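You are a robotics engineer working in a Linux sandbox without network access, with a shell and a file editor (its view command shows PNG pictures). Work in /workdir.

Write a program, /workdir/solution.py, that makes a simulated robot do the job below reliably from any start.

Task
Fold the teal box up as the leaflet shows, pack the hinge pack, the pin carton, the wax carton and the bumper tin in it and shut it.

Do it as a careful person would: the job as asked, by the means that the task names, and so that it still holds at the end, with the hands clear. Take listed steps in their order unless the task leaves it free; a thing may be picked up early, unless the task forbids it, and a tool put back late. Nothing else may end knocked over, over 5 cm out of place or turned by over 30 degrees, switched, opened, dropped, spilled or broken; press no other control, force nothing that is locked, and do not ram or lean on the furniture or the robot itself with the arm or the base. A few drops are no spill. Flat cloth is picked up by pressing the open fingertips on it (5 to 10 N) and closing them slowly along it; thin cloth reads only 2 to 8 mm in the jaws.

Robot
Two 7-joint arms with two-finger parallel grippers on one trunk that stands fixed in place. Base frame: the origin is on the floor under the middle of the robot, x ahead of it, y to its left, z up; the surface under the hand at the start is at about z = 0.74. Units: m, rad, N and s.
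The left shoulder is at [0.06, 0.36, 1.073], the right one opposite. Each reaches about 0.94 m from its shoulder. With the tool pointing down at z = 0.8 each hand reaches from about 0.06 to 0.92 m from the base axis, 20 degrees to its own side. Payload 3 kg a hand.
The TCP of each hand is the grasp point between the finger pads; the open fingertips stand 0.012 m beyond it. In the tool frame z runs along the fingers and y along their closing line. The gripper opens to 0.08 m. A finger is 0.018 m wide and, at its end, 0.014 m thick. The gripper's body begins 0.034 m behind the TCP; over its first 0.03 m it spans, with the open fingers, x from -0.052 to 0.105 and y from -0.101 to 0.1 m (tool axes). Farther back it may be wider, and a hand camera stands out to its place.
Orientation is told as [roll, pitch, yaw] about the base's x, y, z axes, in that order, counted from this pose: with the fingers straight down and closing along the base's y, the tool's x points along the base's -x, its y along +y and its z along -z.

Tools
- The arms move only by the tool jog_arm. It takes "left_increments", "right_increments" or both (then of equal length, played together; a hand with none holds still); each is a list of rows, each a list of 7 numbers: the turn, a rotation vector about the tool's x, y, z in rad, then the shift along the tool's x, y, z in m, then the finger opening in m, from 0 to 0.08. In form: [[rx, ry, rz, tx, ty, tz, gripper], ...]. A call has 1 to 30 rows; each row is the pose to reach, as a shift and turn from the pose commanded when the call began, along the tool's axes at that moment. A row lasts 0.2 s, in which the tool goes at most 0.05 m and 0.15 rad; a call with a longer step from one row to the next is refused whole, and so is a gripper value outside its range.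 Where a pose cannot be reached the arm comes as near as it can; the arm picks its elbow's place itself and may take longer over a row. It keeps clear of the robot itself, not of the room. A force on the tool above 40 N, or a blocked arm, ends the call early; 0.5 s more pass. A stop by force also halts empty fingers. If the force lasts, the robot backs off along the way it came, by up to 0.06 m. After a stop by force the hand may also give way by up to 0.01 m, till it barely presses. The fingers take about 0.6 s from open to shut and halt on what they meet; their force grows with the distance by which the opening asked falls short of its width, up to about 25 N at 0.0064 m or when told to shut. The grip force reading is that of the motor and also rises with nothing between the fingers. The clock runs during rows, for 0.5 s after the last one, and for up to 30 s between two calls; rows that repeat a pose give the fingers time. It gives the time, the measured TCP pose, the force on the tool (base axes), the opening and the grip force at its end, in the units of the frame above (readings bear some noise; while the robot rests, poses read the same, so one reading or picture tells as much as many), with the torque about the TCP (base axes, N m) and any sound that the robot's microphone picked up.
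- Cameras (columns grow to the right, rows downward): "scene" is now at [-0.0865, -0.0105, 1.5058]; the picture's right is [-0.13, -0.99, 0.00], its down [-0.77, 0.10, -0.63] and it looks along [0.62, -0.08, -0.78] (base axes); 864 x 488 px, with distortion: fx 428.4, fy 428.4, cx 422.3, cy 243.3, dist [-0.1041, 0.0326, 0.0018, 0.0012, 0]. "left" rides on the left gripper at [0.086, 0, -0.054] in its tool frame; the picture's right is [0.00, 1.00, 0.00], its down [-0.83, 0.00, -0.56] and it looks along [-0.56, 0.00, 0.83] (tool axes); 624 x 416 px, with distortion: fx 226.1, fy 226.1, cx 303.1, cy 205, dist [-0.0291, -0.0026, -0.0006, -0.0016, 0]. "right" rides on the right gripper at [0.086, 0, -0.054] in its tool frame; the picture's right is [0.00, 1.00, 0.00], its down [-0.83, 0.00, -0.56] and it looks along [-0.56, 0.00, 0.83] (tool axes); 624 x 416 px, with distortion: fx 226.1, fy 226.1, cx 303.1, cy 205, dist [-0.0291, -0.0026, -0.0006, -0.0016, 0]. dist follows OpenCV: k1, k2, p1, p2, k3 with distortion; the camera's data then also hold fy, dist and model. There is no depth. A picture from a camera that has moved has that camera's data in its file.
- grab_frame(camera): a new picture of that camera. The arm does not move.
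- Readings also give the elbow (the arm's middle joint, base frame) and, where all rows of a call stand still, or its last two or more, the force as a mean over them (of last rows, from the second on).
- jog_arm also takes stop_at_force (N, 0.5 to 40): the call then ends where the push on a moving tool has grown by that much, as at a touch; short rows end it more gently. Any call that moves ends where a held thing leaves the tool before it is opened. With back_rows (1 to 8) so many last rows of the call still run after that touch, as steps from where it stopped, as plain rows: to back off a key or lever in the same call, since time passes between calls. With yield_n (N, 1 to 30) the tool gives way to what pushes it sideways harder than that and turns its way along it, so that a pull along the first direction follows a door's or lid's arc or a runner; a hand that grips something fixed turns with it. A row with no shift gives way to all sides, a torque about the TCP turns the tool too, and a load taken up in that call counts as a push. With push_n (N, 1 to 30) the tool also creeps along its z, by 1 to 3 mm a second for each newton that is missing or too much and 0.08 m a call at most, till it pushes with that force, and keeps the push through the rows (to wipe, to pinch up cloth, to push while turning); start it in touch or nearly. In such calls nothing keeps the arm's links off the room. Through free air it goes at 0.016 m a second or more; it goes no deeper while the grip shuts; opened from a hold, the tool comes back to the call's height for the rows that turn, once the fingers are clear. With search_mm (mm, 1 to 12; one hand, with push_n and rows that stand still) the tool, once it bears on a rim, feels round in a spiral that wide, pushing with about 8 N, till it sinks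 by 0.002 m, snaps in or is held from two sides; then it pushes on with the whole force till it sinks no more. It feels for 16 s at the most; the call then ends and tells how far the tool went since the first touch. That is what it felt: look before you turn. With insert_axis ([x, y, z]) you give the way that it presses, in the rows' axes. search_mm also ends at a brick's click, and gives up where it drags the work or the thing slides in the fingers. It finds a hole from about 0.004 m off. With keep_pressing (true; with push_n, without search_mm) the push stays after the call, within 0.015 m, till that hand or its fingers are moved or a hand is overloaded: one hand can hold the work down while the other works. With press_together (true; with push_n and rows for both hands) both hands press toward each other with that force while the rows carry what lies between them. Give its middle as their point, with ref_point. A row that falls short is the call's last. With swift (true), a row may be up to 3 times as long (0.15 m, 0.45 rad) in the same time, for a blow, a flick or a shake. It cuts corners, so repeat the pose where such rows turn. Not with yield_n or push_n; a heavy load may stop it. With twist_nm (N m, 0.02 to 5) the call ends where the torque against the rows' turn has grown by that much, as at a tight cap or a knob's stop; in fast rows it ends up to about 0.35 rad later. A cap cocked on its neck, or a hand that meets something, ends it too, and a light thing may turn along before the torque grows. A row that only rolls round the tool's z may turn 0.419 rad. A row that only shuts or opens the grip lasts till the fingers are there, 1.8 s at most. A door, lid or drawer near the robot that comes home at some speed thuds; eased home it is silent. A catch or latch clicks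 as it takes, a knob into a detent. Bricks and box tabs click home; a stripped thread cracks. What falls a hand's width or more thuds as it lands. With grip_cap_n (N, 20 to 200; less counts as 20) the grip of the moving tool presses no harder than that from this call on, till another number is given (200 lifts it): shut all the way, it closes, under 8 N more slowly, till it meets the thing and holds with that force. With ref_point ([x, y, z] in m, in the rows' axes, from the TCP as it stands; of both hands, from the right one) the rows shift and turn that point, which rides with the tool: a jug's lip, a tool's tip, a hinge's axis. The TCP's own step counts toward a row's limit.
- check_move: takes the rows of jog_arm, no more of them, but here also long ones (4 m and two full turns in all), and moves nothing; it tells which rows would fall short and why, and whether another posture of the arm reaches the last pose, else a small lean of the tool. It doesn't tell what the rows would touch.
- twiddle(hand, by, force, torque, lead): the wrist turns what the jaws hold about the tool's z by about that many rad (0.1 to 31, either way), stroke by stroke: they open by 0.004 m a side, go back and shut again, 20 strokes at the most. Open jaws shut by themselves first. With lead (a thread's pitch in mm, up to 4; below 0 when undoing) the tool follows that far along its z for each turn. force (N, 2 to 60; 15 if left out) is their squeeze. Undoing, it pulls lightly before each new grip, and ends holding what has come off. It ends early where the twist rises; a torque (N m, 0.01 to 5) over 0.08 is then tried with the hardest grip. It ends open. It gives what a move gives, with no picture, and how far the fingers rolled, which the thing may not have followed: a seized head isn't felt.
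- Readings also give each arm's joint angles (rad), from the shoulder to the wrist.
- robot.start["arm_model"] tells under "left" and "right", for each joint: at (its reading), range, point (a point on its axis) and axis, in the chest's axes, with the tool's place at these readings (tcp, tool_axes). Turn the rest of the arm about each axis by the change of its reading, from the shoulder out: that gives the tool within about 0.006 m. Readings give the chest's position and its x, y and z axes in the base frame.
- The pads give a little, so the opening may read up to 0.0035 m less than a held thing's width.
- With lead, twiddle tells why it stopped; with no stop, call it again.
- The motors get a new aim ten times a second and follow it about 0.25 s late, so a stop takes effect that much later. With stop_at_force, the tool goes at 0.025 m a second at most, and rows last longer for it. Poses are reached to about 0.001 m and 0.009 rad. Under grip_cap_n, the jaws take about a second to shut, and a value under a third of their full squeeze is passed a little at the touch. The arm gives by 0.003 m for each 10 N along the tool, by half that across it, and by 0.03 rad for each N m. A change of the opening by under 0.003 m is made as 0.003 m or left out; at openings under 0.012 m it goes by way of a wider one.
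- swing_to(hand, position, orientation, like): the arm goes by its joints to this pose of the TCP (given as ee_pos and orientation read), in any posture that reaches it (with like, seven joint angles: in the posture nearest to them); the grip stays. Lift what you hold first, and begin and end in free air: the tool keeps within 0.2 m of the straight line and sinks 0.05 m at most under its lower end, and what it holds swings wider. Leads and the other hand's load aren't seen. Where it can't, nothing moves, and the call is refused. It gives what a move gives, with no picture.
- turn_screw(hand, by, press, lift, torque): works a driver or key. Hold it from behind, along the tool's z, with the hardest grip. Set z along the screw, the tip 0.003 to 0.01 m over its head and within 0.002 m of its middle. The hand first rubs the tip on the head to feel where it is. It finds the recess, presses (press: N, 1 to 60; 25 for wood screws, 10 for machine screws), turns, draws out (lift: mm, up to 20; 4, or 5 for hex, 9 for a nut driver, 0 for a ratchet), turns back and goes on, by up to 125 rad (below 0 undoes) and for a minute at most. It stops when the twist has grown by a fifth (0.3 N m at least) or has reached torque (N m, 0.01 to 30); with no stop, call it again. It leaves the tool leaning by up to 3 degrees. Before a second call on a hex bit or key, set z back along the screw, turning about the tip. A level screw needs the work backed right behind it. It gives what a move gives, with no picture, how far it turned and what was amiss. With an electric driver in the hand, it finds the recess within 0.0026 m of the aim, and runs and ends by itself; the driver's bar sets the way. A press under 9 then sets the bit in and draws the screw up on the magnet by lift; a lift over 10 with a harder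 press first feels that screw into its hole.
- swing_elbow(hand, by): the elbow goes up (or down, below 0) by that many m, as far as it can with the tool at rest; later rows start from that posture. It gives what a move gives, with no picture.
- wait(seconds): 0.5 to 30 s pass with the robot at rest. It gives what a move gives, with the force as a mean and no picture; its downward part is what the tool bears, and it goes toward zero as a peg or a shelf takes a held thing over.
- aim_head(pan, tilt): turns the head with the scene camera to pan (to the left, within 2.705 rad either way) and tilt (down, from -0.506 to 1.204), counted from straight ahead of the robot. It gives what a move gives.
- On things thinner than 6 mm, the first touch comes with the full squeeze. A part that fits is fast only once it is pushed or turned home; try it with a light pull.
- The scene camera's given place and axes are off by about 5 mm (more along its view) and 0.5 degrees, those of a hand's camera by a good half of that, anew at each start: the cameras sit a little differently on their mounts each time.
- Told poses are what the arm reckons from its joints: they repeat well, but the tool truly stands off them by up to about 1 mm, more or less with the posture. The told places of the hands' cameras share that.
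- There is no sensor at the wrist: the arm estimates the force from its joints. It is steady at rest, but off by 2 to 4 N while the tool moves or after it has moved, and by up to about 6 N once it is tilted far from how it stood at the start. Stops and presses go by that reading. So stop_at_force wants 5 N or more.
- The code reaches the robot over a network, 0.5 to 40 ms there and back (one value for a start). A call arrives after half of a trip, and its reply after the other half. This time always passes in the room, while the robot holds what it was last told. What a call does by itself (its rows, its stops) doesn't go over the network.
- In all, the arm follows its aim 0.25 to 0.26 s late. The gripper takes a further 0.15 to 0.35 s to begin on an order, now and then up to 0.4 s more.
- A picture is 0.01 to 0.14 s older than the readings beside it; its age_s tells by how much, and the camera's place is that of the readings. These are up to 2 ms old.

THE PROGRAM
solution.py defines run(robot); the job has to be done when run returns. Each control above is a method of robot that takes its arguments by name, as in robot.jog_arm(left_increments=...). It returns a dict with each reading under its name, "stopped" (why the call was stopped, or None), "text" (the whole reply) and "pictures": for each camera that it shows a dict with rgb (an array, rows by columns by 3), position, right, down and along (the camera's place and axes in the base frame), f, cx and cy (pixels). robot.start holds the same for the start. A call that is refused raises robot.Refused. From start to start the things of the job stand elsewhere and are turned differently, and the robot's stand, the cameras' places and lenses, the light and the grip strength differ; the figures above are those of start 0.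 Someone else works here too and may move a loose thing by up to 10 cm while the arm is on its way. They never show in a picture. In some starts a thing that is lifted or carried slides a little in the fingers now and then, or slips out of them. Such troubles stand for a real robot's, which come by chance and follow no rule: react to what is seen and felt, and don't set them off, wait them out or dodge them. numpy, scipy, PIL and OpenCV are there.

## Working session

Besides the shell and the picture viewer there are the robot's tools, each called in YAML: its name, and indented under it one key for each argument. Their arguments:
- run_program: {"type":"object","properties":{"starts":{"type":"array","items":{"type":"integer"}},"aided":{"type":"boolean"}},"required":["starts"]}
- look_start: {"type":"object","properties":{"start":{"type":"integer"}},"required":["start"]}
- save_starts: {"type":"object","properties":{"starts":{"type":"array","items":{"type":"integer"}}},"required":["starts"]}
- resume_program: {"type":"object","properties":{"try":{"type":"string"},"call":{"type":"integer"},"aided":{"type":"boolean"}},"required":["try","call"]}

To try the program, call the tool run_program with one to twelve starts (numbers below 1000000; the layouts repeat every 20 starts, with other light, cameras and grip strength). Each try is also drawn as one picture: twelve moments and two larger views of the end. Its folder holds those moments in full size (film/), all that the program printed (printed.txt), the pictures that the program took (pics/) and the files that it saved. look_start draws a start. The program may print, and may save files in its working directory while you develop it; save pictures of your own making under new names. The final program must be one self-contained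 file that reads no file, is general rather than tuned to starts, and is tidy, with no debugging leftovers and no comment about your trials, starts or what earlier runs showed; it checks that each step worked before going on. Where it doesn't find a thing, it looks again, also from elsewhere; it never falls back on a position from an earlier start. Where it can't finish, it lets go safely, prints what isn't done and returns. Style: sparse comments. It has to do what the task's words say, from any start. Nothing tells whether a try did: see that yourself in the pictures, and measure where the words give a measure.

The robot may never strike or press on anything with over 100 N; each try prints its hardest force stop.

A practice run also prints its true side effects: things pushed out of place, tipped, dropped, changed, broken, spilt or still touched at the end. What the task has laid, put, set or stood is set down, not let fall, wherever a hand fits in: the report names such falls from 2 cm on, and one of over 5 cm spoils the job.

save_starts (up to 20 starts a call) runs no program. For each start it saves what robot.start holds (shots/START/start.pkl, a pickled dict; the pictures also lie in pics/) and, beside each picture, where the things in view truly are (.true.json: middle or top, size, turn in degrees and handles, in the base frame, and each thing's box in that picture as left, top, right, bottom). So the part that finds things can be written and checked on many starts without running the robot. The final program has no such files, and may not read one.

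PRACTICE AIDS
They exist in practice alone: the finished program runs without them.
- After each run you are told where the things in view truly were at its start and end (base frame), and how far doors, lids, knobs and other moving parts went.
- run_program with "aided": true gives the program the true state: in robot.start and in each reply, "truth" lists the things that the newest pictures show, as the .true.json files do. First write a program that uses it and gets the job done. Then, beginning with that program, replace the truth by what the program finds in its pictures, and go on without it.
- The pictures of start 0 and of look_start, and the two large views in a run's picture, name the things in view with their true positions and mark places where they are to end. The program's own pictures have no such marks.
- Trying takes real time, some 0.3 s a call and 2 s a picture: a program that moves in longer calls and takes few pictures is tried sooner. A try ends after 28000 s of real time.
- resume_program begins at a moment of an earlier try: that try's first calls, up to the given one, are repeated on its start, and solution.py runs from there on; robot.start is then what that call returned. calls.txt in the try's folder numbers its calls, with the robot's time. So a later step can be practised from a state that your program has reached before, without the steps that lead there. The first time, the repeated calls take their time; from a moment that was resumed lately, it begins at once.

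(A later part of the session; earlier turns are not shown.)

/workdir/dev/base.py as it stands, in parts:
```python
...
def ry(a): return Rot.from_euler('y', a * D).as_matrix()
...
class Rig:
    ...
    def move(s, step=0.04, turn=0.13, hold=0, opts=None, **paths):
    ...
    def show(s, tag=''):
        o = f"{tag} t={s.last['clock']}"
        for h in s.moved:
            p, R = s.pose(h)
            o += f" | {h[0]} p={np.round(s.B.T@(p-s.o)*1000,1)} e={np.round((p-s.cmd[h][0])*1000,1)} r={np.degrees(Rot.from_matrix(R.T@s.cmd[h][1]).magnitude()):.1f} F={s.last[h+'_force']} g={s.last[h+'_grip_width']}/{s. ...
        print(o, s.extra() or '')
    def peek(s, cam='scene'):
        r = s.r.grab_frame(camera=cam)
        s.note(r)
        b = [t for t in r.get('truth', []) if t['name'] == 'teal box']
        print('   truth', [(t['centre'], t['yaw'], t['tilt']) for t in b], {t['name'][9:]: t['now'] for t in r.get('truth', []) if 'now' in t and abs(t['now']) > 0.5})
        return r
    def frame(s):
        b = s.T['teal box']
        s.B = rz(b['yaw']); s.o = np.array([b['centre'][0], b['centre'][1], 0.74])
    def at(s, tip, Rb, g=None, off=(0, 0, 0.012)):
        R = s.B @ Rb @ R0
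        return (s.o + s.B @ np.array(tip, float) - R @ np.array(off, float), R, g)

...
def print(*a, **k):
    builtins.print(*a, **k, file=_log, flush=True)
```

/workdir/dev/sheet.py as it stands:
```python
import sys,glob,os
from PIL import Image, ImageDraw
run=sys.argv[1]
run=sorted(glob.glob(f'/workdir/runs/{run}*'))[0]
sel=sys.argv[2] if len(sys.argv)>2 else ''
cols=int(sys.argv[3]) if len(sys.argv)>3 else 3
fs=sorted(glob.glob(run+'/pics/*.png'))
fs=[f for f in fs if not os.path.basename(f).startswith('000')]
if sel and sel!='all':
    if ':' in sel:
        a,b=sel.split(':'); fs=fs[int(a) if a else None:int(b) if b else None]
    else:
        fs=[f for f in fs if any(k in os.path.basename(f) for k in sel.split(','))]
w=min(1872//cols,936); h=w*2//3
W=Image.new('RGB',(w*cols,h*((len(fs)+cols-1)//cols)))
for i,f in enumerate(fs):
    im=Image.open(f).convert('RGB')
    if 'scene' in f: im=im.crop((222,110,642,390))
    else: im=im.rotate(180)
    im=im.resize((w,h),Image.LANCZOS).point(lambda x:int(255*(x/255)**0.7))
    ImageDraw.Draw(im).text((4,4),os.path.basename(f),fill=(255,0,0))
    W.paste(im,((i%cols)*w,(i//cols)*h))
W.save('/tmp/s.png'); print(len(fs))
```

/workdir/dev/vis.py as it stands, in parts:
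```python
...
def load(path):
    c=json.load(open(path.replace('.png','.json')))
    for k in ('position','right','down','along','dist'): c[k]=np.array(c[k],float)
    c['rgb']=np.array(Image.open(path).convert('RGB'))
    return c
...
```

```bash
cd /workdir; cat dev/base.py > solution.py; cat >> solution.py <<'E'

def run(robot):
    g = Rig(robot); g.frame(); at = g.at
    def P(s, u, z, v, t):
        return at((s * u, v, z), ry(-s * t), 0, (0.009 * s, 0, 0.012))
    def both(pts, t=6, **k):
        return g.move(left=[P(1, u, z, 0.05, t) for u, z in pts], right=[P(-1, u, z, 0.04, t) for u, z in pts], **k)
    both([(0.152, 0.15), (0.152, 0.01)]); g.show('above')
    both([(0.152, 0.0)], step=0.003); g.show('low')
    both([(0.1415, 0.0)], step=0.003); g.show('in'); g.peek('right')
    both([(0.1405, 0.010)], step=0.003); g.show('up'); g.peek('right')
    for u in (0.1385, 0.1365, 0.1345):
        both([(u, 0.010)], step=0.003); g.show(f'sq {u}'); g.peek('right')
    both([(0.133, 0.022)], step=0.003); g.show('27'); g.peek('right')
    both([(0.126, 0.033)], step=0.003); g.show('45'); g.peek('right')
    both([(0.145, 0.025)], t=0, step=0.005, hold=2); g.show('rel'); g.peek('right')
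    both([(0.145, 0.008), (0.135, 0.008), (0.125, 0.025), (0.112, 0.03)], t=0, step=0.005); g.show('68'); g.peek('right')
    both([(0.145, 0.03)], t=0, step=0.01, hold=2); g.show('rel'); g.peek('right')
    both([(0.145, 0.012), (0.125, 0.02), (0.10, 0.03)], t=0, step=0.005); g.show('87'); g.peek('right')
    both([(0.145, 0.03)], t=0, step=0.01, hold=2); g.show('rel'); g.peek('right')
    both([(0.145, 0.02), (0.12, 0.025), (0.085, 0.03)], t=0, step=0.005); g.show('113'); g.peek('right')
    both([(0.145, 0.03)], t=0, step=0.01, hold=2); g.show('rel'); g.peek('right')
    robot.wait(seconds=25); g.peek('right')
E
```

```text
(no output)
```

run_program:
  starts: [19]
  aided: true

```text
start 19: the program ran to its end; ended at 58 s after 32 calls; force stops 0; side effects: none; picture: runs/014_start19/film.png
truly, at the start (base frame, m): teal box middle [0.463, -0.129, 0.741], turned 2.0 degrees; hinge pack middle [0.762, -0.076, 0.75], turned -93.0 degrees; teal box inside top [0.463, -0.127, 0.743], turned 2.0 degrees; pin carton middle [0.67, 0.16, 0.75], turned -141.0 degrees; wax carton middle [0.761, 0.145, 0.749], turned -106.0 degrees; bumper tin middle [0.653, -0.069, 0.75], turned -151.0 degrees; leaflet middle [0.504, 0.347, 0.873], turned 2.0 degrees; teal box right lid wing middle [0.565, 0.096, 0.741], turned to 0.0 degrees (shut 90.0, open 0.0); teal box right front ear middle [0.588, -0.236, 0.741], turned to -0.0 degrees (shut 90.0, open 0.0); teal box lid flap middle [0.451, 0.19, 0.741], turned to 0.0 degrees (shut 90.0, open 0.0); teal box lid middle [0.455, 0.089, 0.741], turned to 0.0 degrees (shut 90.0, open 0.0); teal box inner wall middle [0.47, -0.295, 0.741], turned to -0.0 degrees (shut 90.0, open 0.0); teal box wall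 top middle [0.469, -0.268, 0.741], turned to -0.0 degrees (shut 90.0, open 0.0); teal box right back ear middle [0.58, -0.013, 0.741], turned to 0.0 degrees (shut 90.0, open 0.0); teal box front wall middle [0.467, -0.24, 0.741], turned to -0.0 degrees (shut 90.0, open 0.0); teal box right side middle [0.584, -0.124, 0.741], turned to 0.0 degrees (shut 90.0, open 0.0)
truly, at the end (base frame, m): teal box middle [0.467, -0.128, 0.742], turned 3.0 degrees; hinge pack middle [0.762, -0.076, 0.75], turned -93.0 degrees; teal box inside top [0.467, -0.126, 0.743], turned 3.0 degrees; pin carton middle [0.67, 0.16, 0.75], turned -141.0 degrees; wax carton middle [0.761, 0.145, 0.749], turned -106.0 degrees; bumper tin middle [0.653, -0.069, 0.75], turned -151.0 degrees; teal box right side middle [0.588, -0.121, 0.742], turned to -0.5 degrees (shut 90.0, open 0.0); teal box left side middle [0.346, -0.134, 0.742], turned to 0.0 degrees (shut 90.0, open 0.0); teal box right back ear middle [0.582, -0.011, 0.742], turned to -0.0 degrees (shut 90.0, open 0.0); teal box left back ear middle [0.341, -0.023, 0.742], turned to 0.0 degrees (shut 90.0, open 0.0); teal box left front ear middle [0.352, -0.246, 0.742], turned to 0.0 degrees (shut 90.0, open 0.0); teal box right front ear middle [0.594, -0.233, 0.742], turned to -0.0 degrees (shut 90.0, open 0.0); teal box back wall middle [0.461, -0.016, 0.742], turned to -0.0 degrees (shut 90.0, open 0.0); teal box right lid wing middle [0.566, 0.099, 0.742], turned to 0.0 degrees (shut 90.0, open 0.0); teal box left lid wing middle [0.345, 0.087, 0.742], turned to 0.1 degrees (shut 90.0, open 0.0); teal box front wall middle [0.473, -0.239, 0.742], turned to 0.0 degrees (shut 90.0, open 0.0)
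truly, parts that move: teal box right lid wing turns from 90 (shut) to 0 (open) degrees: 0 at the start, 0 to 0 on the way, 0 at the end; teal box right front ear turns from 90 (shut) to 0 (open) degrees: -0 at the start, -0 to -0 on the way, -0 at the end; teal box lid flap turns from 90 (shut) to 0 (open) degrees: 0 at the start, 0 to 0 on the way, 0 at the end; teal box lid turns from 90 (shut) to 0 (open) degrees: 0 at the start, 0 to 0 on the way, 0 at the end; teal box inner wall turns from 90 (shut) to 0 (open) degrees: -0 at the start, -0 to -0 on the way, -0 at the end; teal box wall top turns from 90 (shut) to 0 (open) degrees: -0 at the start, -0 to -0 on the way, -0 at the end; teal box right back ear turns from 90 (shut) to 0 (open) degrees: 0 at the start, 0 to 0 on the way, -0 at the end; teal box front wall turns from 90 (shut) to 0 (open) degrees: -0 at the start, -0 to -0 on the way, 0 at the end
```

```bash
cd /workdir; cat runs/014*/log.txt | cut -c1-400; python3 dev/sheet.py 014 all 4
```

```text
above t=3.5 | l p=[159.8  50.2  22.2] e=[ 0.1  0.2 -0.7] r=0.3 F=[-0.4, 0.3, -0.1] g=0.0/28.7 | r p=[-159.9   40.5   23.1] e=[-0.2  0.5  0.2] r=0.2 F=[0.4, -1.5, -0.3] g=0.0/28.6 
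low t=4.8 | l p=[159.8  50.3  13.8] e=[0.  0.3 0.9] r=0.2 F=[-0.7, 1.1, 2.2] g=0.0/28.5 | r p=[-159.6   40.9   13.4] e=[0.1 0.9 0.5] r=0.1 F=[0.1, -1.3, 0.3] g=0.0/28.8 
in t=6.2 | l p=[153.5  51.3  14. ] e=[4.2 1.4 1.1] r=0.4 F=[11.1, 0.1, -0.5] g=0.0/28.9 | r p=[-152.8   40.    13.1] e=[-3.6 -0.2  0.2] r=0.4 F=[-10.4, -1.1, 4.5] g=0.0/29.2 
   truth [([0.463, -0.128, 0.742], 2.0, 0)] {}
up t=7.6 | l p=[153.2  52.5  23.2] e=[4.9 2.7 0.3] r=0.4 F=[13.7, 1.0, -1.4] g=0.0/28.6 | r p=[-152.9   39.3   21. ] e=[-4.7 -0.9 -1.9] r=0.7 F=[-12.5, -2.9, -0.6] g=0.0/28.2 
   truth [([0.463, -0.128, 0.748], 3.0, 0)] {'left side': 2.1, 'right side': 2.0, 'back wall': -1.2}
sq 0.1385 t=8.4 | l p=[153.1  52.6  23.8] e=[6.8 2.8 0.9] r=0.6 F=[15.6, 1.2, -2.0] g=0.0/28.5 | r p=[-152.5   39.6   21.2] e=[-6.3 -0.6 -1.7] r=1.0 F=[-16.0, -3.3, 0.0] g=0.0/29.1 
   truth [([0.464, -0.128, 0.748], 3.0, 0)] {'left side': 3.0, 'right side': 3.2, 'back wall': -1.1}
sq 0.1365 t=9.2 | l p=[153.2  52.6  25.1] e=[8.9 2.9 2.2] r=0.8 F=[20.1, 1.3, -2.1] g=0.0/28.9 | r p=[-151.6   38.9   20.1] e=[-7.4 -1.3 -2.8] r=1.2 F=[-19.3, -3.4, 0.4] g=0.0/28.9 
   truth [([0.464, -0.128, 0.744], 3.0, 1)] {'left side': 6.8, 'right side': 7.8}
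sq 0.1345 t=9.9 | l p=[140.4  48.8  21.4] e=[-1.8 -1.2 -1.5] r=0.2 F=[-1.8, -1.1, -1.6] g=0.0/29.0 | r p=[-141.7   40.8   23.7] e=[0.5 0.8 0.8] r=0.2 F=[1.4, -2.1, 1.1] g=0.0/28.9 
   truth [([0.467, -0.128, 0.742], 3.0, 0)] {}
27 t=11.5 | l p=[140.6  50.5  35. ] e=[-0.1  0.5  0.1] r=0.2 F=[-0.6, 0.2, -1.8] g=0.0/29.1 | r p=[-141.3   40.    34.7] e=[-0.6 -0.1 -0.2] r=0.2 F=[0.6, -0.9, 0.3] g=0.0/29.1 
   truth [([0.467, -0.128, 0.742], 3.0, 0)] {}
45 t=13.1 | l p=[133.8  50.2  45.7] e=[ 0.1  0.2 -0.2] r=0.2 F=[0.2, 0.4, -0.7] g=0.0/28.4 | r p=[-134.    39.9   45.6] e=[-0.3 -0.1 -0.3] r=0.2 F=[0.7, -0.4, 0.0] g=0.0/29.1 
   truth [([0.467, -0.128, 0.742], 3.0, 0)] {}
rel t=15.1 | l p=[154.   50.   36.4] e=[ 0.  -0.  -0.6] r=0.3 F=[0.1, 0.3, -0.6] g=0.0/28.3 | r p=[-154.2   40.8   37.4] e=[-0.2  0.8  0.4] r=0.4 F=[1.6, 0.0, 0.6] g=0.0/28.4 
   truth [([0.467, -0.128, 0.742], 3.0, 0)] {}
68 t=18.3 | l p=[120.6  49.9  41.7] e=[-0.4 -0.1 -0.3] r=0.3 F=[1.2, -0.1, 0.0] g=0.0/28.6 | r p=[-121.    40.    42.5] e=[0.  0.  0.5] r=0.4 F=[-0.4, -1.7, 0.2] g=0.0/29.1 
   truth [([0.467, -0.128, 0.742], 3.0, 0)] {}
rel t=20.1 | l p=[154.   50.2  41.6] e=[ 0.   0.2 -0.4] r=0.3 F=[0.0, 0.1, -0.5] g=0.0/28.3 | r p=[-154.4   40.1   42.3] e=[-0.4  0.1  0.3] r=0.4 F=[1.2, 0.2, 0.1] g=0.0/28.8 
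   truth [([0.467, -0.128, 0.742], 3.0, 0)] {}
87 t=23.7 | l p=[109.2  50.2  41.6] e=[ 0.2  0.2 -0.4] r=0.3 F=[1.7, 0.7, -0.9] g=0.0/28.9 | r p=[-109.2   40.2   42. ] e=[-0.2  0.2  0. ] r=0.2 F=[-1.0, -1.0, -0.5] g=0.0/28.8 
   truth [([0.467, -0.128, 0.742], 3.0, 0)] {}
rel t=25.7 | l p=[154.   50.4  42.2] e=[-0.1  0.4  0.2] r=0.2 F=[-1.0, -0.6, -0.5] g=0.0/28.8 | r p=[-153.8   40.    42.7] e=[ 0.2 -0.   0.7] r=0.3 F=[1.9, -0.8, 1.4] g=0.0/28.8 
   truth [([0.467, -0.128, 0.742], 3.0, 0)] {}
113 t=30.1 | l p=[94.6 50.1 42.1] e=[0.6 0.1 0.1] r=0.2 F=[1.4, -0.1, -0.5] g=0.0/28.9 | r p=[-94.1  39.9  41.6] e=[-0.1 -0.1 -0.4] r=0.2 F=[-0.5, -1.1, -0.5] g=0.0/28.9 
   truth [([0.467, -0.128, 0.742], 3.0, 0)] {}
rel t=32.3 | l p=[153.9  50.1  41.6] e=[-0.1  0.1 -0.4] r=0.3 F=[-0.7, 1.2, -1.2] g=0.0/29.6 | r p=[-153.6   39.7   42.1] e=[ 0.4 -0.3  0.1] r=0.3 F=[1.2, -0.5, 0.7] g=0.0/29.0 
   truth [([0.467, -0.128, 0.742], 3.0, 0)] {}
   truth [([0.467, -0.128, 0.742], 3.0, 0)] {}
15
```

```bash
cd /workdir; python3 - <<'E'
import pickle, numpy as np
s=pickle.load(open('shots/19/start.pkl','rb'))
print(s.keys())
m=s['arm_model']
import pprint
pprint.pprint(m['right'],width=200)
print(s['right_joint angles'] if 'right_joint angles' in s else [ (k,v) for k,v in s.items() if 'joint' in k])
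for i in range(20):
    s=pickle.load(open(f'shots/{i}/start.pkl','rb'))
    print(i,[v for k,v in s.items() if 'chest' in k and 'pos' in k], s['left_ee_pos'], s['right_ee_pos'], s['left_orientation'], s['arm_model']['right']['joints'][1]['point'] if 'joints' in s['arm_model']['right'] else '')
E
```

```text
dict_keys(['stopped', 'text', 'clock', 'left_ee_pos', 'left_orientation', 'left_force', 'left_ft_torque', 'left_grip_width', 'left_finger_force', 'left_joint angles', 'left_elbow', 'right_ee_pos', 'right_orientation', 'right_force', 'right_ft_torque', 'right_grip_width', 'right_finger_force', 'right_joint angles', 'right_elbow', 'chest position', 'chest axes', 'head pan, tilt', 'pictures', 'arm_model'])
{'at': [0.09495, 0.0761, 0.02897, 2.06176, -0.00244, 1.00426, 0.12584],
 'axis': [[0.0, 0.0, 1.0], [-0.0948, 0.9955, 0.0], [0.0756, 0.0072, 0.9971], [-0.1235, 0.9923, 0.0022], [0.837, 0.1054, -0.537], [-0.1248, 0.9922, 0.0002], [-0.0004, 0.0001, -1.0]],
 'point': [[0.06, -0.36, 0.0], [0.06, -0.36, 0.0], [0.0839, -0.3577, 0.3151], [0.1655, -0.3475, 0.3088], [0.5309, -0.3018, 0.1722], [0.5309, -0.3018, 0.1722], [0.6182, -0.2908, 0.0652]],
 'range': [[-2.86234, 2.86234], [-1.72788, 1.72788], [-2.86234, 2.86234], [0.10472, 3.03687], [-2.86234, 2.86234], [-0.57596, 3.12414], [-3.64774, 2.07694]],
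 'slides': [False, False, False, False, False, False, False],
 'tcp': [0.6181, -0.2908, -0.0348],
 'tool_axes': [[-1.0, 0.0006, 0.0004], [0.0006, 1.0, 0.0001], [-0.0004, 0.0001, -1.0]]}
[0.094, 0.077, 0.03, 2.061, -0.002, 1.004, 0.126]
0 [[0.0001, -0.0001, 1.073]] [0.6313, 0.1621, 0.9907] [0.6076, -0.2973, 1.0281] [0.0, 0.0, 0.0] 
1 [[0.0001, -0.0001, 1.0731]] [0.5975, 0.1191, 1.0229] [0.5258, -0.3295, 1.0246] [0.002, 0.0, -0.002] 
2 [[-0.0001, 0.0001, 1.073]] [0.5414, 0.1503, 0.9789] [0.6099, -0.3206, 1.0575] [-0.002, 0.0, 0.003] 
3 [[-0.0002, 0.0, 1.0729]] [0.6109, 0.2418, 1.0004] [0.5675, -0.2227, 1.0613] [0.0, 0.0, 0.0] 
4 [[0.0, 0.0, 1.0729]] [0.4306, 0.5572, 1.0701] [0.5531, -0.3987, 0.9862] [0.0, 0.0, 0.002] 
5 [[-0.0002, 0.0001, 1.0729]] [0.5426, 0.1786, 0.9795] [0.4474, -0.2971, 1.0785] [0.0, 0.0, 0.002] 
6 [[0.0001, -0.0, 1.073]] [0.5151, 0.176, 1.0481] [0.5716, -0.2869, 0.9778] [0.0, 0.0, 0.0] 
7 [[-0.0001, -0.0, 1.0731]] [0.5935, 0.2119, 1.0582] [0.4556, -0.2377, 0.9823] [0.0, 0.0, 0.0] 
8 [[-0.0001, -0.0001, 1.0729]] [0.6099, 0.2467, 1.0248] [0.5626, -0.2011, 1.0558] [0.0, -0.002, 0.0] 
9 [[-0.0, -0.0, 1.073]] [0.5673, 0.1003, 1.0782] [0.4152, -0.3433, 1.072] [0.0, 0.002, 0.0] 
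10 [[0.0, 0.0, 1.0731]] [0.5135, 0.0715, 1.0107] [0.5166, -0.2932, 0.9867] [0.003, 0.0, 0.002] 
11 [[-0.0001, 0.0, 1.0728]] [0.5755, 0.1584, 1.0783] [0.5256, -0.29, 1.0291] [0.0, 0.0, 0.002] 
12 [[-0.0001, -0.0002, 1.0729]] [0.4087, 0.0392, 1.0652] [0.503, -0.3908, 1.0732] [0.002, 0.0, -0.001] 
13 [[0.0, 0.0, 1.0732]] [0.529, 0.1454, 0.9776] [0.4864, -0.2625, 0.9785] [0.0, 0.0, 0.0] 
14 [[0.0001, 0.0, 1.073]] [0.5184, 0.1236, 0.9843] [0.4521, -0.2901, 0.9977] [0.0, 0.0, 0.002] 
15 [[0.0001, 0.0, 1.0729]] [0.4088, 0.0337, 1.073] [0.5158, -0.4412, 1.0216] [0.0, 0.0, 0.0] 
16 [[-0.0001, 0.0, 1.0731]] [0.6695, 0.1941, 1.067] [0.4989, -0.2238, 1.0782] [0.0, 0.0, 0.002] 
17 [[0.0, -0.0, 1.073]] [0.6286, 0.1128, 1.0532] [0.5266, -0.3934, 1.0384] [0.0, 0.0, 0.0] 
18 [[-0.0001, 0.0, 1.073]] [0.5715, 0.2885, 1.0063] [0.4812, -0.2759, 1.0561] [0.0, 0.0, 0.0] 
19 [[-0.0001, -0.0001, 1.0732]] [0.5888, 0.18, 1.0141] [0.618, -0.2908, 1.0383] [-0.002, -0.002, 0.0] 
```

```bash
cd /workdir; cat > dev/kin.py <<'E'
import pickle, numpy as np
from scipy.spatial.transform import Rotation as Rot
S=pickle.load(open('/workdir/shots/19/start.pkl','rb')); M=S['arm_model']
R0=np.diag([-1.,1,-1]); D=np.pi/180
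def rz(a): return Rot.from_euler('z',a*D).as_matrix()
def rx(a): return Rot.from_euler('x',a*D).as_matrix()
def ry(a): return Rot.from_euler('y',a*D).as_matrix()
C=np.array([0,0,1.073])
def fk(h,q):
    m=M[h]; R=np.eye(3); t=np.zeros(3); ax=[]; pt=[]
    for i in range(7):
        a=np.array(m['axis'][i]); a/=np.linalg.norm(a); p=np.array(m['point'][i])
        ax.append(R@a); pt.append(R@p+t+C)
        Ri=Rot.from_rotvec(a*(q[i]-m['at'][i])).as_matrix()
        t=t+R@(p-Ri@p); R=R@Ri
    return R@np.array(m['tcp'])+t+C, R@np.array(m['tool_axes']).T, np.array(ax), np.array(pt)
def ik(h,p,R,q,it=60,null=0.05):
    lo,hi=np.array(M[h]['range']).T; q=np.array(q,float); mid=(lo+hi)/2; w=(hi-lo)/2
    for k in range(it):
        P,Q,ax,pt=fk(h,q)
        e=np.r_[p-P,0.3*Rot.from_matrix(R@Q.T).as_rotvec()]
        J=np.vstack([np.cross(ax,P-pt).T,0.3*ax.T])
        Ji=J.T@np.linalg.inv(J@J.T+1e-4*np.eye(6))
        x=(q-mid)/w
        d=Ji@e-(np.eye(7)-Ji@J)@(null*(x**7*3+0.3*x*np.array([0,0,1,0,0,0,0])))*(k<it-8)
        q=np.clip(q+d*min(1,0.2/max(1e-9,abs(d).max())),lo,hi)
    return q,np.linalg.norm(e),np.minimum(q-lo,hi-q)
def path(h,poses,q=None):
    q=np.array(M[h]['at'] if q is None else q); p0,Q0=fk(h,q)[:2]
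    for p,R in poses:
        p=np.array(p,float); w=Rot.from_matrix(Q0.T@R).as_rotvec(); worst=0
        for t in np.linspace(0,1,7)[1:]:
            q,e,m=ik(h,p0+t*(p-p0),Q0@Rot.from_rotvec(t*w).as_matrix(),q,25); worst=max(worst,e)
        p0,Q0=p,R
    return q,worst,m
def rep(tag,h,poses,q=None):
    q,e,m=path(h,poses,q); pt=fk(h,q)[3]
    print(f'{tag:28s} err {e:.3f} margin {m.min():.2f}(j{m.argmin()+1}) q',np.round(q,2),'elbow',np.round(pt[3],2),'wrist',np.round(pt[4],2))
    return q
E
cat > /tmp/a.py <<'E'
import sys; sys.path.insert(0,'/workdir/dev')
from kin import *
for x in (0.38,0.47,0.55):
  for y in (-0.36,-0.51):
    for yaw in (0,180):
      q=rep(f'R horiz {x} {y} yaw{yaw}','right',[((x,y,0.9),rz(yaw/2)@R0),((x,y,0.9),rz(yaw)@R0),((x,y,0.75),rx(90)@rz(yaw)@R0)])
      for r in (-50,50): rep(f'   roll {r}','right',[((x,y,0.86),ry(r)@rx(90)@rz(yaw)@R0)],q)
E
python3 /tmp/a.py
```

```text
R horiz 0.38 -0.36 yaw0      err 0.000 margin 0.78(j4) q [-0.18  0.91 -0.35  2.25  1.17  1.82 -1.67] elbow [ 0.35 -0.44  1.21] wrist [ 0.39 -0.57  0.84]
   roll -50                  err 0.000 margin 0.58(j4) q [-0.29  0.52 -0.28  2.46  1.05  1.78 -2.36] elbow [ 0.27 -0.45  1.31] wrist [ 0.37 -0.57  0.95]
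   roll 50                   err 0.000 margin 0.59(j4) q [-0.12  0.56 -0.45  2.45  1.1   1.86 -0.65] elbow [ 0.28 -0.42  1.3 ] wrist [ 0.38 -0.57  0.95]
R horiz 0.38 -0.36 yaw180    err 0.000 margin 0.04(j2) q [ 1.09 -1.69 -2.3   2.35 -0.44  1.14 -3.58] elbow [-0.03 -0.66  0.98] wrist [ 0.3  -0.57  0.79]
   roll -50                  err 0.180 margin 0.00(j2) q [ 0.69 -1.73 -2.17  2.55 -0.71  1.34 -3.65] elbow [-0.13 -0.61  0.98] wrist [ 0.24 -0.6   0.86]
   roll 50                   err 0.000 margin 0.44(j2) q [ 1.14 -1.29 -2.1   2.57  0.01  1.08 -2.87] elbow [-0.01 -0.68  1.12] wrist [ 0.31 -0.57  0.91]
R horiz 0.38 -0.51 yaw0      err 0.000 margin 0.76(j2) q [-0.6   0.97 -0.25  1.95  0.86  1.88 -1.53] elbow [ 0.3  -0.55  1.19] wrist [ 0.38 -0.72  0.84]
   roll -50                  err 0.000 margin 0.90(j4) q [-0.76  0.65 -0.11  2.14  0.76  1.88 -2.25] elbow [ 0.24 -0.54  1.28] wrist [ 0.36 -0.72  0.95]
   roll 50                   err 0.000 margin 0.92(j4) q [-0.51  0.69 -0.36  2.12  0.84  1.98 -0.59] elbow [ 0.27 -0.51  1.27] wrist [ 0.37 -0.72  0.95]
R horiz 0.38 -0.51 yaw180    err 0.000 margin 0.04(j7) q [ 1.06 -1.68 -2.16  2.02 -0.36  1.51 -3.61] elbow [-0.03 -0.66  0.99] wrist [ 0.3  -0.72  0.79]
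   roll -50                  err 0.191 margin 0.00(j2) q [ 0.75 -1.73 -1.93  2.21 -0.54  1.64 -3.65] elbow [-0.11 -0.63  0.99] wrist [ 0.25 -0.75  0.9 ]
   roll 50                   err 0.000 margin 0.42(j2) q [ 1.08 -1.31 -2.08  2.22 -0.03  1.47 -2.83] elbow [-0.02 -0.67  1.12] wrist [ 0.31 -0.72  0.91]
R horiz 0.47 -0.36 yaw0      err 0.000 margin 0.81(j2) q [-0.43  0.91 -0.05  2.05  1.12  1.68 -1.43] elbow [ 0.33 -0.49  1.2 ] wrist [ 0.46 -0.57  0.84]
   roll -50                  err 0.000 margin 0.79(j4) q [-0.52  0.6   0.03  2.24  1.09  1.7  -2.17] elbow [ 0.28 -0.48  1.29] wrist [ 0.45 -0.57  0.94]
   roll 50                   err 0.000 margin 0.80(j4) q [-0.37  0.6  -0.12  2.24  1.14  1.77 -0.45] elbow [ 0.29 -0.46  1.29] wrist [ 0.45 -0.57  0.95]
R horiz 0.47 -0.36 yaw180    err 0.170 margin 0.02(j7) q [-1.76  1.7   0.95  2.15 -0.25  1.09 -3.62] elbow [ 0.07 -0.67  0.98] wrist [ 0.39 -0.57  0.79]
   roll -50                  err 0.179 margin 0.00(j2) q [-2.1   1.73  1.12  2.35 -0.6   1.18 -3.65] elbow [-0.03 -0.66  0.99] wrist [ 0.34 -0.61  0.88]
   roll 50                   err 0.000 margin 0.46(j2) q [-1.7   1.27  1.07  2.34  0.22  1.07 -2.92] elbow [ 0.09 -0.68  1.13] wrist [ 0.4  -0.57  0.91]
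R horiz 0.47 -0.51 yaw0      err 0.000 margin 0.70(j2) q [-0.73  1.03 -0.02  1.75  0.87  1.82 -1.31] elbow [ 0.29 -0.57  1.16] wrist [ 0.45 -0.72  0.83]
   roll -50                  err 0.000 margin 0.98(j2) q [-0.85  0.75  0.1   1.94  0.83  1.84 -2.06] elbow [ 0.25 -0.56  1.25] wrist [ 0.44 -0.72  0.94]
   roll 50                   err 0.000 margin 0.97(j2) q [-0.63  0.75 -0.13  1.92  0.92  1.94 -0.39] elbow [ 0.28 -0.53  1.25] wrist [ 0.44 -0.72  0.94]
R horiz 0.47 -0.51 yaw180    err 0.101 margin 0.00(j7) q [-1.79  1.68  1.02  1.82 -0.21  1.46 -3.65] elbow [ 0.06 -0.68  1.  ] wrist [ 0.39 -0.72  0.79]
   roll -50                  err 0.183 margin 0.00(j2) q [-2.1   1.73  1.3   2.03 -0.49  1.52 -3.65] elbow [-0.03 -0.67  1.  ] wrist [ 0.35 -0.76  0.92]
   roll 50                   err 0.000 margin 0.51(j2) q [-1.72  1.22  1.    2.01  0.2   1.46 -2.93] elbow [ 0.08 -0.68  1.14] wrist [ 0.4  -0.72  0.91]
R horiz 0.55 -0.36 yaw0      err 0.000 margin 0.72(j2) q [-0.58  1.01  0.17  1.83  1.06  1.59 -1.24] elbow [ 0.33 -0.52  1.17] wrist [ 0.52 -0.57  0.83]
   roll -50                  err 0.000 margin 1.00(j2) q [-0.65  0.73  0.24  2.02  1.08  1.62 -2.01] elbow [ 0.29 -0.51  1.26] wrist [ 0.51 -0.57  0.94]
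   roll 50                   err 0.000 margin 1.01(j2) q [-0.5   0.71  0.08  2.01  1.15  1.7  -0.3 ] elbow [ 0.3  -0.48  1.26] wrist [ 0.52 -0.57  0.94]
R horiz 0.55 -0.36 yaw180    err 0.000 margin 0.00(j7) q [-1.52  1.71  1.02  1.92 -0.11  1.11 -3.65] elbow [ 0.14 -0.66  0.99] wrist [ 0.47 -0.57  0.79]
   roll -50                  err 0.169 margin 0.00(j2) q [-1.82  1.73  1.25  2.13 -0.52  1.13 -3.65] elbow [ 0.06 -0.68  1.  ] wrist [ 0.44 -0.62  0.91]
   roll 50                   err 0.000 margin 0.46(j2) q [-1.46  1.27  1.05  2.1   0.35  1.12 -2.94] elbow [ 0.17 -0.66  1.13] wrist [ 0.48 -0.57  0.91]
R horiz 0.55 -0.51 yaw0      err 0.000 margin 0.58(j2) q [-0.78  1.15  0.14  1.51  0.87  1.8  -1.12] elbow [ 0.3  -0.58  1.13] wrist [ 0.51 -0.72  0.83]
   roll -50                  err 0.000 margin 0.85(j2) q [-0.86  0.88  0.22  1.71  0.87  1.82 -1.91] elbow [ 0.27 -0.57  1.21] wrist [ 0.5  -0.72  0.94]
   roll 50                   err 0.000 margin 0.86(j2) q [-0.68  0.87  0.01  1.69  0.98  1.91 -0.22] elbow [ 0.29 -0.54  1.21] wrist [ 0.51 -0.72  0.94]
R horiz 0.55 -0.51 yaw180    err 0.001 margin 0.00(j7) q [-1.55  1.71  1.06  1.57 -0.11  1.49 -3.65] elbow [ 0.14 -0.67  0.99] wrist [ 0.47 -0.72  0.79]
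   roll -50                  err 0.174 margin 0.00(j2) q [-1.83  1.73  1.39  1.82 -0.45  1.47 -3.65] elbow [ 0.06 -0.68  1.01] wrist [ 0.44 -0.75  0.94]
   roll 50                   err 0.000 margin 0.49(j2) q [-1.48  1.24  0.94  1.77  0.32  1.5  -2.92] elbow [ 0.16 -0.67  1.13] wrist [ 0.48 -0.72  0.91]
```

```bash
cd /workdir; cat dev/base.py > solution.py; cat >> solution.py <<'E'

def run(robot):
    g = Rig(robot); g.frame(); at = g.at
    L = rz(-90)
    robot.aim_head(pan=-0.4, tilt=0.9)
    g.move(right=[((0.45, -0.55, 0.95), rx(60) @ R0, 0.08)])
    for k in range(3):
        goal = np.array([0.46, -0.205, 0.74])
        if k and abs(g.o[1] - goal[1]) < 0.008: break
        g.move(left=[at((0, 0.2, 0.1), L, 0.08), at((0, 0.2, 0.012), L)])
        g.move(left=[at((0, 0.2, 0.0015), L)], step=0.003); g.show('press')
        g.o = goal; g.B = rz(0)
        g.move(left=[at((0, 0.2, 0.0015), L)], step=0.01, turn=0.04); g.show('dragged')
        g.move(left=[at((0, 0.2, 0.05), L), at((0, 0.25, 0.25), L)])
        g.peek(); g.frame()
    H = rx(90)
    g.move(right=[at((0, -0.23, 0.1), H, 0.05), at((0, -0.23, 0.0015), H), at((0, -0.15, 0.0015), H)]); g.show('in')
    g.move(right=[(None, None, 0)], hold=3); g.show('clamp'); g.peek('right')
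    g.move(right=[at((0, -0.15, 0.06), rx(8) @ H)], step=0.02); g.show('lift'); g.peek('right'); g.peek()
    g.move(right=[at((0.043, -0.15, 0.118), ry(45) @ rx(8) @ H)], step=0.02); g.show('rolled'); g.peek()
    def P(th, rho=0, gr=None, d=0, r=0.018, v=0.04, dz=0):
        return at((0.1455 - 0.242 * np.cos(rho * D) - (r + d) * np.cos(th * D), v, dz + 0.242 * np.sin(rho * D) + 0.0015 + (r + d) * np.sin(th * D)), ry(th - 90) @ L, gr)
    g.move(left=[P(60, 45, 0.08, 0.08, dz=0.015)]); g.show('pre'); g.peek('left')
    g.move(left=[P(60, 45, dz=0.015)], step=0.02); g.show('in'); g.peek('left')
    g.move(left=[(None, None, 0)], hold=3); g.show('clamp'); g.peek()
    g.move(right=[(None, None, 0.07)], hold=3)
    g.move(right=[at((0.043, -0.24, 0.11), ry(45) @ rx(8) @ H)]); g.peek()
    g.move(left=[P(60, 45)] + [P(70 - a / 4.5, a) for a in np.arange(40, -1, -5)], step=0.015); g.show('down'); print(g.last['left_ft_torque']); g.peek()
    cur = 70
    for th in (70, 90, 105, 115):
        g.move(left=[P(a, gr=0) for a in np.linspace(cur, th, 6)], hold=1); g.show(f'rolled {th}'); print(g.last['left_ft_torque']); g.peek()
        cur = max(65, th - 25)
        g.move(left=[P(a) for a in np.linspace(th, cur, 5)] + [P(cur, gr=0.05)], hold=4); g.peek()
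    robot.wait(seconds=20); g.peek()
E
```

```text
(no output)
```

run_program:
  starts: [19]
  aided: true

```text
start 19: the program ran to its end; ended at 94 s after 54 calls; force stops 0; side effects: none; picture: runs/015_start19/film.png
truly, at the start (base frame, m): teal box middle [0.463, -0.129, 0.741], turned 2.0 degrees; hinge pack middle [0.762, -0.076, 0.75], turned -93.0 degrees; teal box inside top [0.463, -0.127, 0.743], turned 2.0 degrees; pin carton middle [0.67, 0.16, 0.75], turned -141.0 degrees; wax carton middle [0.761, 0.145, 0.749], turned -106.0 degrees; bumper tin middle [0.653, -0.069, 0.75], turned -151.0 degrees; leaflet middle [0.504, 0.347, 0.873], turned 2.0 degrees; teal box right lid wing middle [0.565, 0.096, 0.741], turned to 0.0 degrees (shut 90.0, open 0.0); teal box right front ear middle [0.588, -0.236, 0.741], turned to -0.0 degrees (shut 90.0, open 0.0); teal box lid flap middle [0.451, 0.19, 0.741], turned to 0.0 degrees (shut 90.0, open 0.0); teal box lid middle [0.455, 0.089, 0.741], turned to 0.0 degrees (shut 90.0, open 0.0); teal box inner wall middle [0.47, -0.295, 0.741], turned to -0.0 degrees (shut 90.0, open 0.0); teal box wall top middle [0.469, -0.268, 0.741], turned to -0.0 degrees (shut 90.0, open 0.0); teal box right back ear middle [0.58, -0.013, 0.741], turned to 0.0 degrees (shut 90.0, open 0.0); teal box front wall middle [0.467, -0.24, 0.741], turned to -0.0 degrees (shut 90.0, open 0.0); teal box right side middle [0.584, -0.124, 0.741], turned to 0.0 degrees (shut 90.0, open 0.0)
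truly, at the end (base frame, m): teal box middle [0.463, -0.2, 0.742], turned 1.0 degrees; hinge pack middle [0.762, -0.076, 0.75], turned -93.0 degrees; teal box inside top [0.463, -0.199, 0.743], turned 1.0 degrees; pin carton middle [0.67, 0.16, 0.75], turned -141.0 degrees; wax carton middle [0.761, 0.145, 0.749], turned -106.0 degrees; bumper tin middle [0.653, -0.069, 0.75], turned -151.0 degrees; teal box left side middle [0.354, -0.203, 0.763], turned to 58.6 degrees (shut 90.0, open 0.0); teal box left back ear middle [0.351, -0.092, 0.762], turned to 0.0 degrees (shut 90.0, open 0.0); teal box back wall middle [0.46, -0.089, 0.742], turned to -0.0 degrees (shut 90.0, open 0.0); teal box inner wall middle [0.467, -0.367, 0.741], turned to -0.5 degrees (shut 90.0, open 0.0); teal box left front ear middle [0.356, -0.316, 0.762], turned to 0.0 degrees (shut 90.0, open 0.0); teal box wall top middle [0.466, -0.34, 0.742], turned to -0.1 degrees (shut 90.0, open 0.0); teal box front wall middle [0.466, -0.312, 0.742], turned to 0.1 degrees (shut 90.0, open 0.0); teal box left lid wing middle [0.347, 0.017, 0.742], turned to 0.2 degrees (shut 90.0, open 0.0); teal box right front ear middle [0.587, -0.31, 0.742], turned to 0.0 degrees (shut 90.0, open 0.0); teal box lid middle [0.458, 0.017, 0.741], turned to 0.0 degrees (shut 90.0, open 0.0)
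truly, parts that move: teal box right lid wing turns from 90 (shut) to 0 (open) degrees: 0 at the start, 0 to 0 on the way, 0 at the end; teal box right front ear turns from 90 (shut) to 0 (open) degrees: -0 at the start, -0.1 to 0.1 on the way, 0 at the end; teal box lid flap turns from 90 (shut) to 0 (open) degrees: 0 at the start, 0 to 0 on the way, 0 at the end; teal box lid turns from 90 (shut) to 0 (open) degrees: 0 at the start, -1.2 to 0.7 on the way, 0 at the end; teal box inner wall turns from 90 (shut) to 0 (open) degrees: -0 at the start, -6.1 to -0 on the way, -0.5 at the end; teal box wall top turns from 90 (shut) to 0 (open) degrees: -0 at the start, -5.8 to -0 on the way, -0.1 at the end; teal box right back ear turns from 90 (shut) to 0 (open) degrees: 0 at the start, 0 to 0 on the way, 0 at the end; teal box front wall turns from 90 (shut) to 0 (open) degrees: -0 at the start, -3.7 to 0.8 on the way, 0.1 at the end
```

```bash
cd /workdir; cat runs/015*/log.txt | cut -c1-400; python3 dev/sheet.py 015 all 4
```

```text
press t=9.3 | l p=[  0.1 199.9  15.7] e=[ 0.1 -0.1  2.2] r=0.1 F=[0.0, 1.7, 6.2] g=0.08/0.1 
dragged t=11.4 | l p=[ -0.5 200.3  15.6] e=[-0.5  0.3  2.1] r=0.2 F=[-0.5, 3.7, 5.4] g=0.08/0.0 
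   truth [([0.462, -0.17, 0.742], 1.0, 0)] {}
press t=16.9 | l p=[  0.3 199.5  15.6] e=[ 0.3 -0.5  2.1] r=0.2 F=[0.3, 0.8, 4.7] g=0.0798/0.1 
dragged t=18.3 | l p=[ -0.1 200.9  15.8] e=[-0.1  0.9  2.3] r=0.2 F=[-0.1, 4.7, 5.1] g=0.0798/0.0 
   truth [([0.462, -0.19, 0.742], 0.0, 0)] {}
press t=23.8 | l p=[ -0.3 200.1  15.7] e=[-0.3  0.1  2.2] r=0.2 F=[-1.6, 1.7, 5.6] g=0.08/0.1 
dragged t=24.7 | l p=[  0.1 200.4  15.8] e=[0.1 0.4 2.3] r=0.2 F=[0.8, 5.7, 7.2] g=0.08/0.1 
   truth [([0.462, -0.199, 0.742], 1.0, 0)] {}
in t=30.2 | r p=[  -0.5 -162.7    1.1] e=[-0.5 -0.7 -0.4] r=0.2 F=[1.8, -0.5, -1.5] g=0.0501/0.1 
clamp t=32.3 | r p=[  -0.6 -162.6    1.1] e=[-0.6 -0.6 -0.4] r=0.2 F=[1.8, -0.3, -1.4] g=0.0029/36.7 
   truth [([0.462, -0.199, 0.742], 1.0, 0)] {}
lift t=33.7 | r p=[  -0.2 -162.5   58. ] e=[-0.2 -0.6 -0.3] r=0.1 F=[2.5, -1.1, -2.1] g=0.0029/37.2 
   truth [([0.461, -0.2, 0.785], 1.0, 8)] {'inner wall': -6.1, 'wall top': -5.8, 'front wall': -3.7, 'lid': 0.7}
   truth [([0.462, -0.2, 0.785], 1.0, 8)] {'inner wall': -6.1, 'wall top': -5.8, 'front wall': -3.7, 'lid': 0.7}
rolled t=35.7 | r p=[  41.7 -162.7  116.5] e=[-0.1 -0.8 -0.3] r=0.2 F=[1.4, -1.1, -3.0] g=0.0029/36.5 
   truth [([0.498, -0.199, 0.852], 1.0, 45)] {'inner wall': -5.0, 'wall top': -4.8, 'front wall': -3.5, 'lid': 0.7}
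pre t=37.5 | l p=[-80.7  39.2 282.7] e=[-0.1 -0.8 -0.2] r=0.4 F=[-2.1, 1.0, -0.3] g=0.08/0.1 
   truth [([0.498, -0.199, 0.852], 1.0, 45)] {'inner wall': -4.9, 'wall top': -4.8, 'front wall': -3.5}
in t=38.9 | l p=[-41.1  39.9 213.8] e=[-0.5 -0.1  0.2] r=0.3 F=[-2.2, -0.3, 0.2] g=0.08/0.1 
   truth [([0.498, -0.199, 0.853], 1.0, 45)] {'inner wall': -4.9, 'front wall': -3.5, 'lid': 0.7}
clamp t=40.9 | l p=[-40.8  40.  213.4] e=[-0.2  0.  -0.2] r=0.6 F=[-1.9, -1.0, -0.3] g=0.0029/37.4 
   truth [([0.505, -0.198, 0.859], 1.0, 45)] {'inner wall': -4.4, 'left side': 13.5, 'back wall': -2.2, 'lid': -0.9}
   truth [([0.498, -0.199, 0.853], 1.0, 51)] {'left side': 8.4, 'front wall': 0.8, 'back wall': -2.5, 'lid': -1.2, 'right side': 1.4}
down t=49.4 | l p=[-106.8   40.2   30.1] e=[-0.1  0.2  0.4] r=0.4 F=[-0.9, 0.6, 4.5] g=0.0029/36.5 
[-0.06, -0.12, 0.1]
   truth [([0.462, -0.198, 0.741], 1.0, 0)] {'left side': 68.7, 'front wall': 0.7}
rolled 70 t=51.4 | l p=[-106.8   40.2   30.1] e=[-0.1  0.2  0.4] r=0.4 F=[-0.8, 0.1, 4.2] g=0.0029/36.8 
[0.02, -0.1, 0.15]
   truth [([0.462, -0.198, 0.741], 1.0, 0)] {'left side': 68.7, 'front wall': 0.7}
   truth [([0.467, -0.198, 0.742], 1.0, 0)] {'left side': 35.9, 'front wall': 0.7}
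rolled 90 t=57.0 | l p=[-95.8  39.1  36.9] e=[ 0.7 -0.9  5.4] r=0.5 F=[1.4, 1.0, 9.5] g=0.0029/37.0 
[-0.16, -0.08, 0.13]
   truth [([0.463, -0.198, 0.741], 1.0, 0)] {'left side': 88.5}
   truth [([0.465, -0.198, 0.742], 1.0, 0)] {'left side': 43.8}
rolled 105 t=64.0 | l p=[-88.   39.4  34.7] e=[ 0.7 -0.5  4.2] r=0.4 F=[-1.3, 3.1, 8.5] g=0.0029/36.5 
[0.01, -0.24, 0.13]
   truth [([0.462, -0.199, 0.741], 1.0, 0)] {'left side': 104.4}
   truth [([0.464, -0.2, 0.742], 1.0, 0)] {'left side': 52.5}
rolled 115 t=70.4 | l p=[-83.9  40.1  32. ] e=[-0.1  0.1  3.3] r=0.3 F=[1.2, 2.5, 8.1] g=0.0029/37.2 
[-0.21, 0.0, 0.17]
   truth [([0.46, -0.201, 0.741], 1.0, 0)] {'left side': 114.7}
   truth [([0.463, -0.2, 0.742], 1.0, 0)] {'left side': 58.6}
   truth [([0.463, -0.2, 0.742], 1.0, 0)] {'left side': 58.6}
21
```

```bash
cd /workdir; tail -3 runs/015*/calls.txt; cat dev/base.py > solution.py; cat >> solution.py <<'E'

def run(robot):
    g = Rig(robot); g.moved = ['left']; g.peek(); g.frame(); at = g.at
    L = rz(-90); I = np.eye(3)
    g.move(left=[at((-0.1, 0.04, 0.12), L, 0.05), at((0, 0.18, 0.12), L, 0.08), at((0, 0.18, 0.012), L)], right=[at((0, -0.25, 0.2), rx(60), 0), at((-0.15, -0.03, 0.15), I, 0)])
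    g.move(left=[at((0, 0.18, -0.003), L)], step=0.003); g.show('press'); g.peek()
    def F(u, z): return at((u - 0.009, -0.03, z), I, 0)
    def A(th, r=0.036): return F(-0.0965 - r * np.cos(th * D) - 0.0015 * np.sin(th * D), 0.0015 + r * np.sin(th * D) - 0.0015 * np.cos(th * D))
    def fold(th, wait=0, extra=0):
        g.move(right=[F(-0.14, 0.08), F(-0.14, 0.03), F(-0.1, 0.034)] + [A(a) for a in np.linspace(95, th, 9)], step=0.015, hold=1)
        if extra: g.move(right=[F(-0.06, 0.003 - extra)], step=0.002, hold=1)
        g.show(f'fold {th}')
        if wait: robot.wait(seconds=wait)
        g.peek()
        g.move(right=[A(a) for a in np.linspace(th, 95, 5)] + [F(-0.14, 0.034), F(-0.14, 0.08)], step=0.015, hold=2); g.peek()
    fold(115); fold(140); fold(140, 25); fold(160); fold(175); fold(175, 5, 0.005)
    robot.wait(seconds=25); g.peek()
    for u, z in ((-0.105, 0.034), (-0.12, 0.026), (-0.129, 0.012)):
        g.move(right=[F(-0.05, 0.08), F(-0.05, 0.034), F(-0.085, 0.034), F(u + 0.018, z)], step=0.015, hold=1); g.show('back'); g.peek()
        g.move(right=[F(-0.085, 0.034), F(-0.05, 0.034), F(-0.05, 0.08)], step=0.015, hold=1); g.peek()
E
```

```text
52 73.6 s grab_frame
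53 94.2 s wait
54 94.2 s grab_frame
```

resume_program:
  try: "015_start19"
  call: 54
  aided: true

```text
start 19: the program ran to its end; ended at 228 s after 45 calls; force stops 2, the hardest at 54 N; side effects: spares lid is still touched; spares left dust is still touched; picture: runs/016_start19/film.png
truly, at the start (base frame, m): teal box middle [0.463, -0.129, 0.741], turned 2.0 degrees; hinge pack middle [0.762, -0.076, 0.75], turned -93.0 degrees; teal box inside top [0.463, -0.127, 0.743], turned 2.0 degrees; pin carton middle [0.67, 0.16, 0.75], turned -141.0 degrees; wax carton middle [0.761, 0.145, 0.749], turned -106.0 degrees; bumper tin middle [0.653, -0.069, 0.75], turned -151.0 degrees; leaflet middle [0.504, 0.347, 0.873], turned 2.0 degrees; teal box right lid wing middle [0.565, 0.096, 0.741], turned to 0.0 degrees (shut 90.0, open 0.0); teal box right front ear middle [0.588, -0.236, 0.741], turned to -0.0 degrees (shut 90.0, open 0.0); teal box lid flap middle [0.451, 0.19, 0.741], turned to 0.0 degrees (shut 90.0, open 0.0); teal box lid middle [0.455, 0.089, 0.741], turned to 0.0 degrees (shut 90.0, open 0.0); teal box inner wall middle [0.47, -0.295, 0.741], turned to -0.0 degrees (shut 90.0, open 0.0); teal box wall top middle [0.469, -0.268, 0.741], turned to -0.0 degrees (shut 90.0, open 0.0); teal box right back ear middle [0.58, -0.013, 0.741], turned to 0.0 degrees (shut 90.0, open 0.0); teal box front wall middle [0.467, -0.24, 0.741], turned to -0.0 degrees (shut 90.0, open 0.0); teal box right side middle [0.584, -0.124, 0.741], turned to 0.0 degrees (shut 90.0, open 0.0)
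truly, at the end (base frame, m): teal box middle [0.53, -0.185, 0.742], turned 9.0 degrees; hinge pack middle [0.762, -0.076, 0.75], turned -93.0 degrees; teal box inside top [0.53, -0.183, 0.743], turned 9.0 degrees; pin carton middle [0.67, 0.16, 0.75], turned -141.0 degrees; wax carton middle [0.761, 0.145, 0.749], turned -106.0 degrees; bumper tin middle [0.679, -0.058, 0.75], turned -167.0 degrees; teal box lid middle [0.495, 0.03, 0.741], turned to 0.0 degrees (shut 90.0, open 0.0); teal box back wall middle [0.512, -0.075, 0.742], turned to -0.0 degrees (shut 90.0, open 0.0); teal box left side middle [0.424, -0.202, 0.764], turned to 64.1 degrees (shut 90.0, open 0.0); teal box left lid wing middle [0.385, 0.015, 0.742], turned to 0.2 degrees (shut 90.0, open 0.0); teal box left back ear middle [0.406, -0.093, 0.763], turned to -0.7 degrees (shut 90.0, open 0.0); teal box left front ear middle [0.442, -0.313, 0.763], turned to -0.8 degrees (shut 90.0, open 0.0); teal box lid flap middle [0.478, 0.13, 0.742], turned to 0.0 degrees (shut 90.0, open 0.0); teal box right lid wing middle [0.604, 0.051, 0.742], turned to 0.4 degrees (shut 90.0, open 0.0); teal box right back ear middle [0.631, -0.056, 0.742], turned to 0.2 degrees (shut 90.0, open 0.0); teal box front wall middle [0.548, -0.294, 0.742], turned to 0.2 degrees (shut 90.0, open 0.0)
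truly, parts that move: teal box right lid wing turns from 90 (shut) to 0 (open) degrees: 0 at the start, 0 to 0.4 on the way, 0.4 at the end; teal box right front ear turns from 90 (shut) to 0 (open) degrees: -0 at the start, -0.1 to 0.1 on the way, 0 at the end; teal box lid flap turns from 90 (shut) to 0 (open) degrees: 0 at the start, 0 to 0 on the way, 0 at the end; teal box lid turns from 90 (shut) to 0 (open) degrees: 0 at the start, -1.2 to 0.7 on the way, 0 at the end; teal box inner wall turns from 90 (shut) to 0 (open) degrees: -0 at the start, -6.1 to -0 on the way, -0.5 at the end; teal box wall top turns from 90 (shut) to 0 (open) degrees: -0 at the start, -5.8 to -0 on the way, -0.1 at the end; teal box right back ear turns from 90 (shut) to 0 (open) degrees: 0 at the start, 0 to 0.2 on the way, 0.2 at the end; teal box front wall turns from 90 (shut) to 0 (open) degrees: -0 at the start, -3.7 to 0.8 on the way, 0.2 at the end
```

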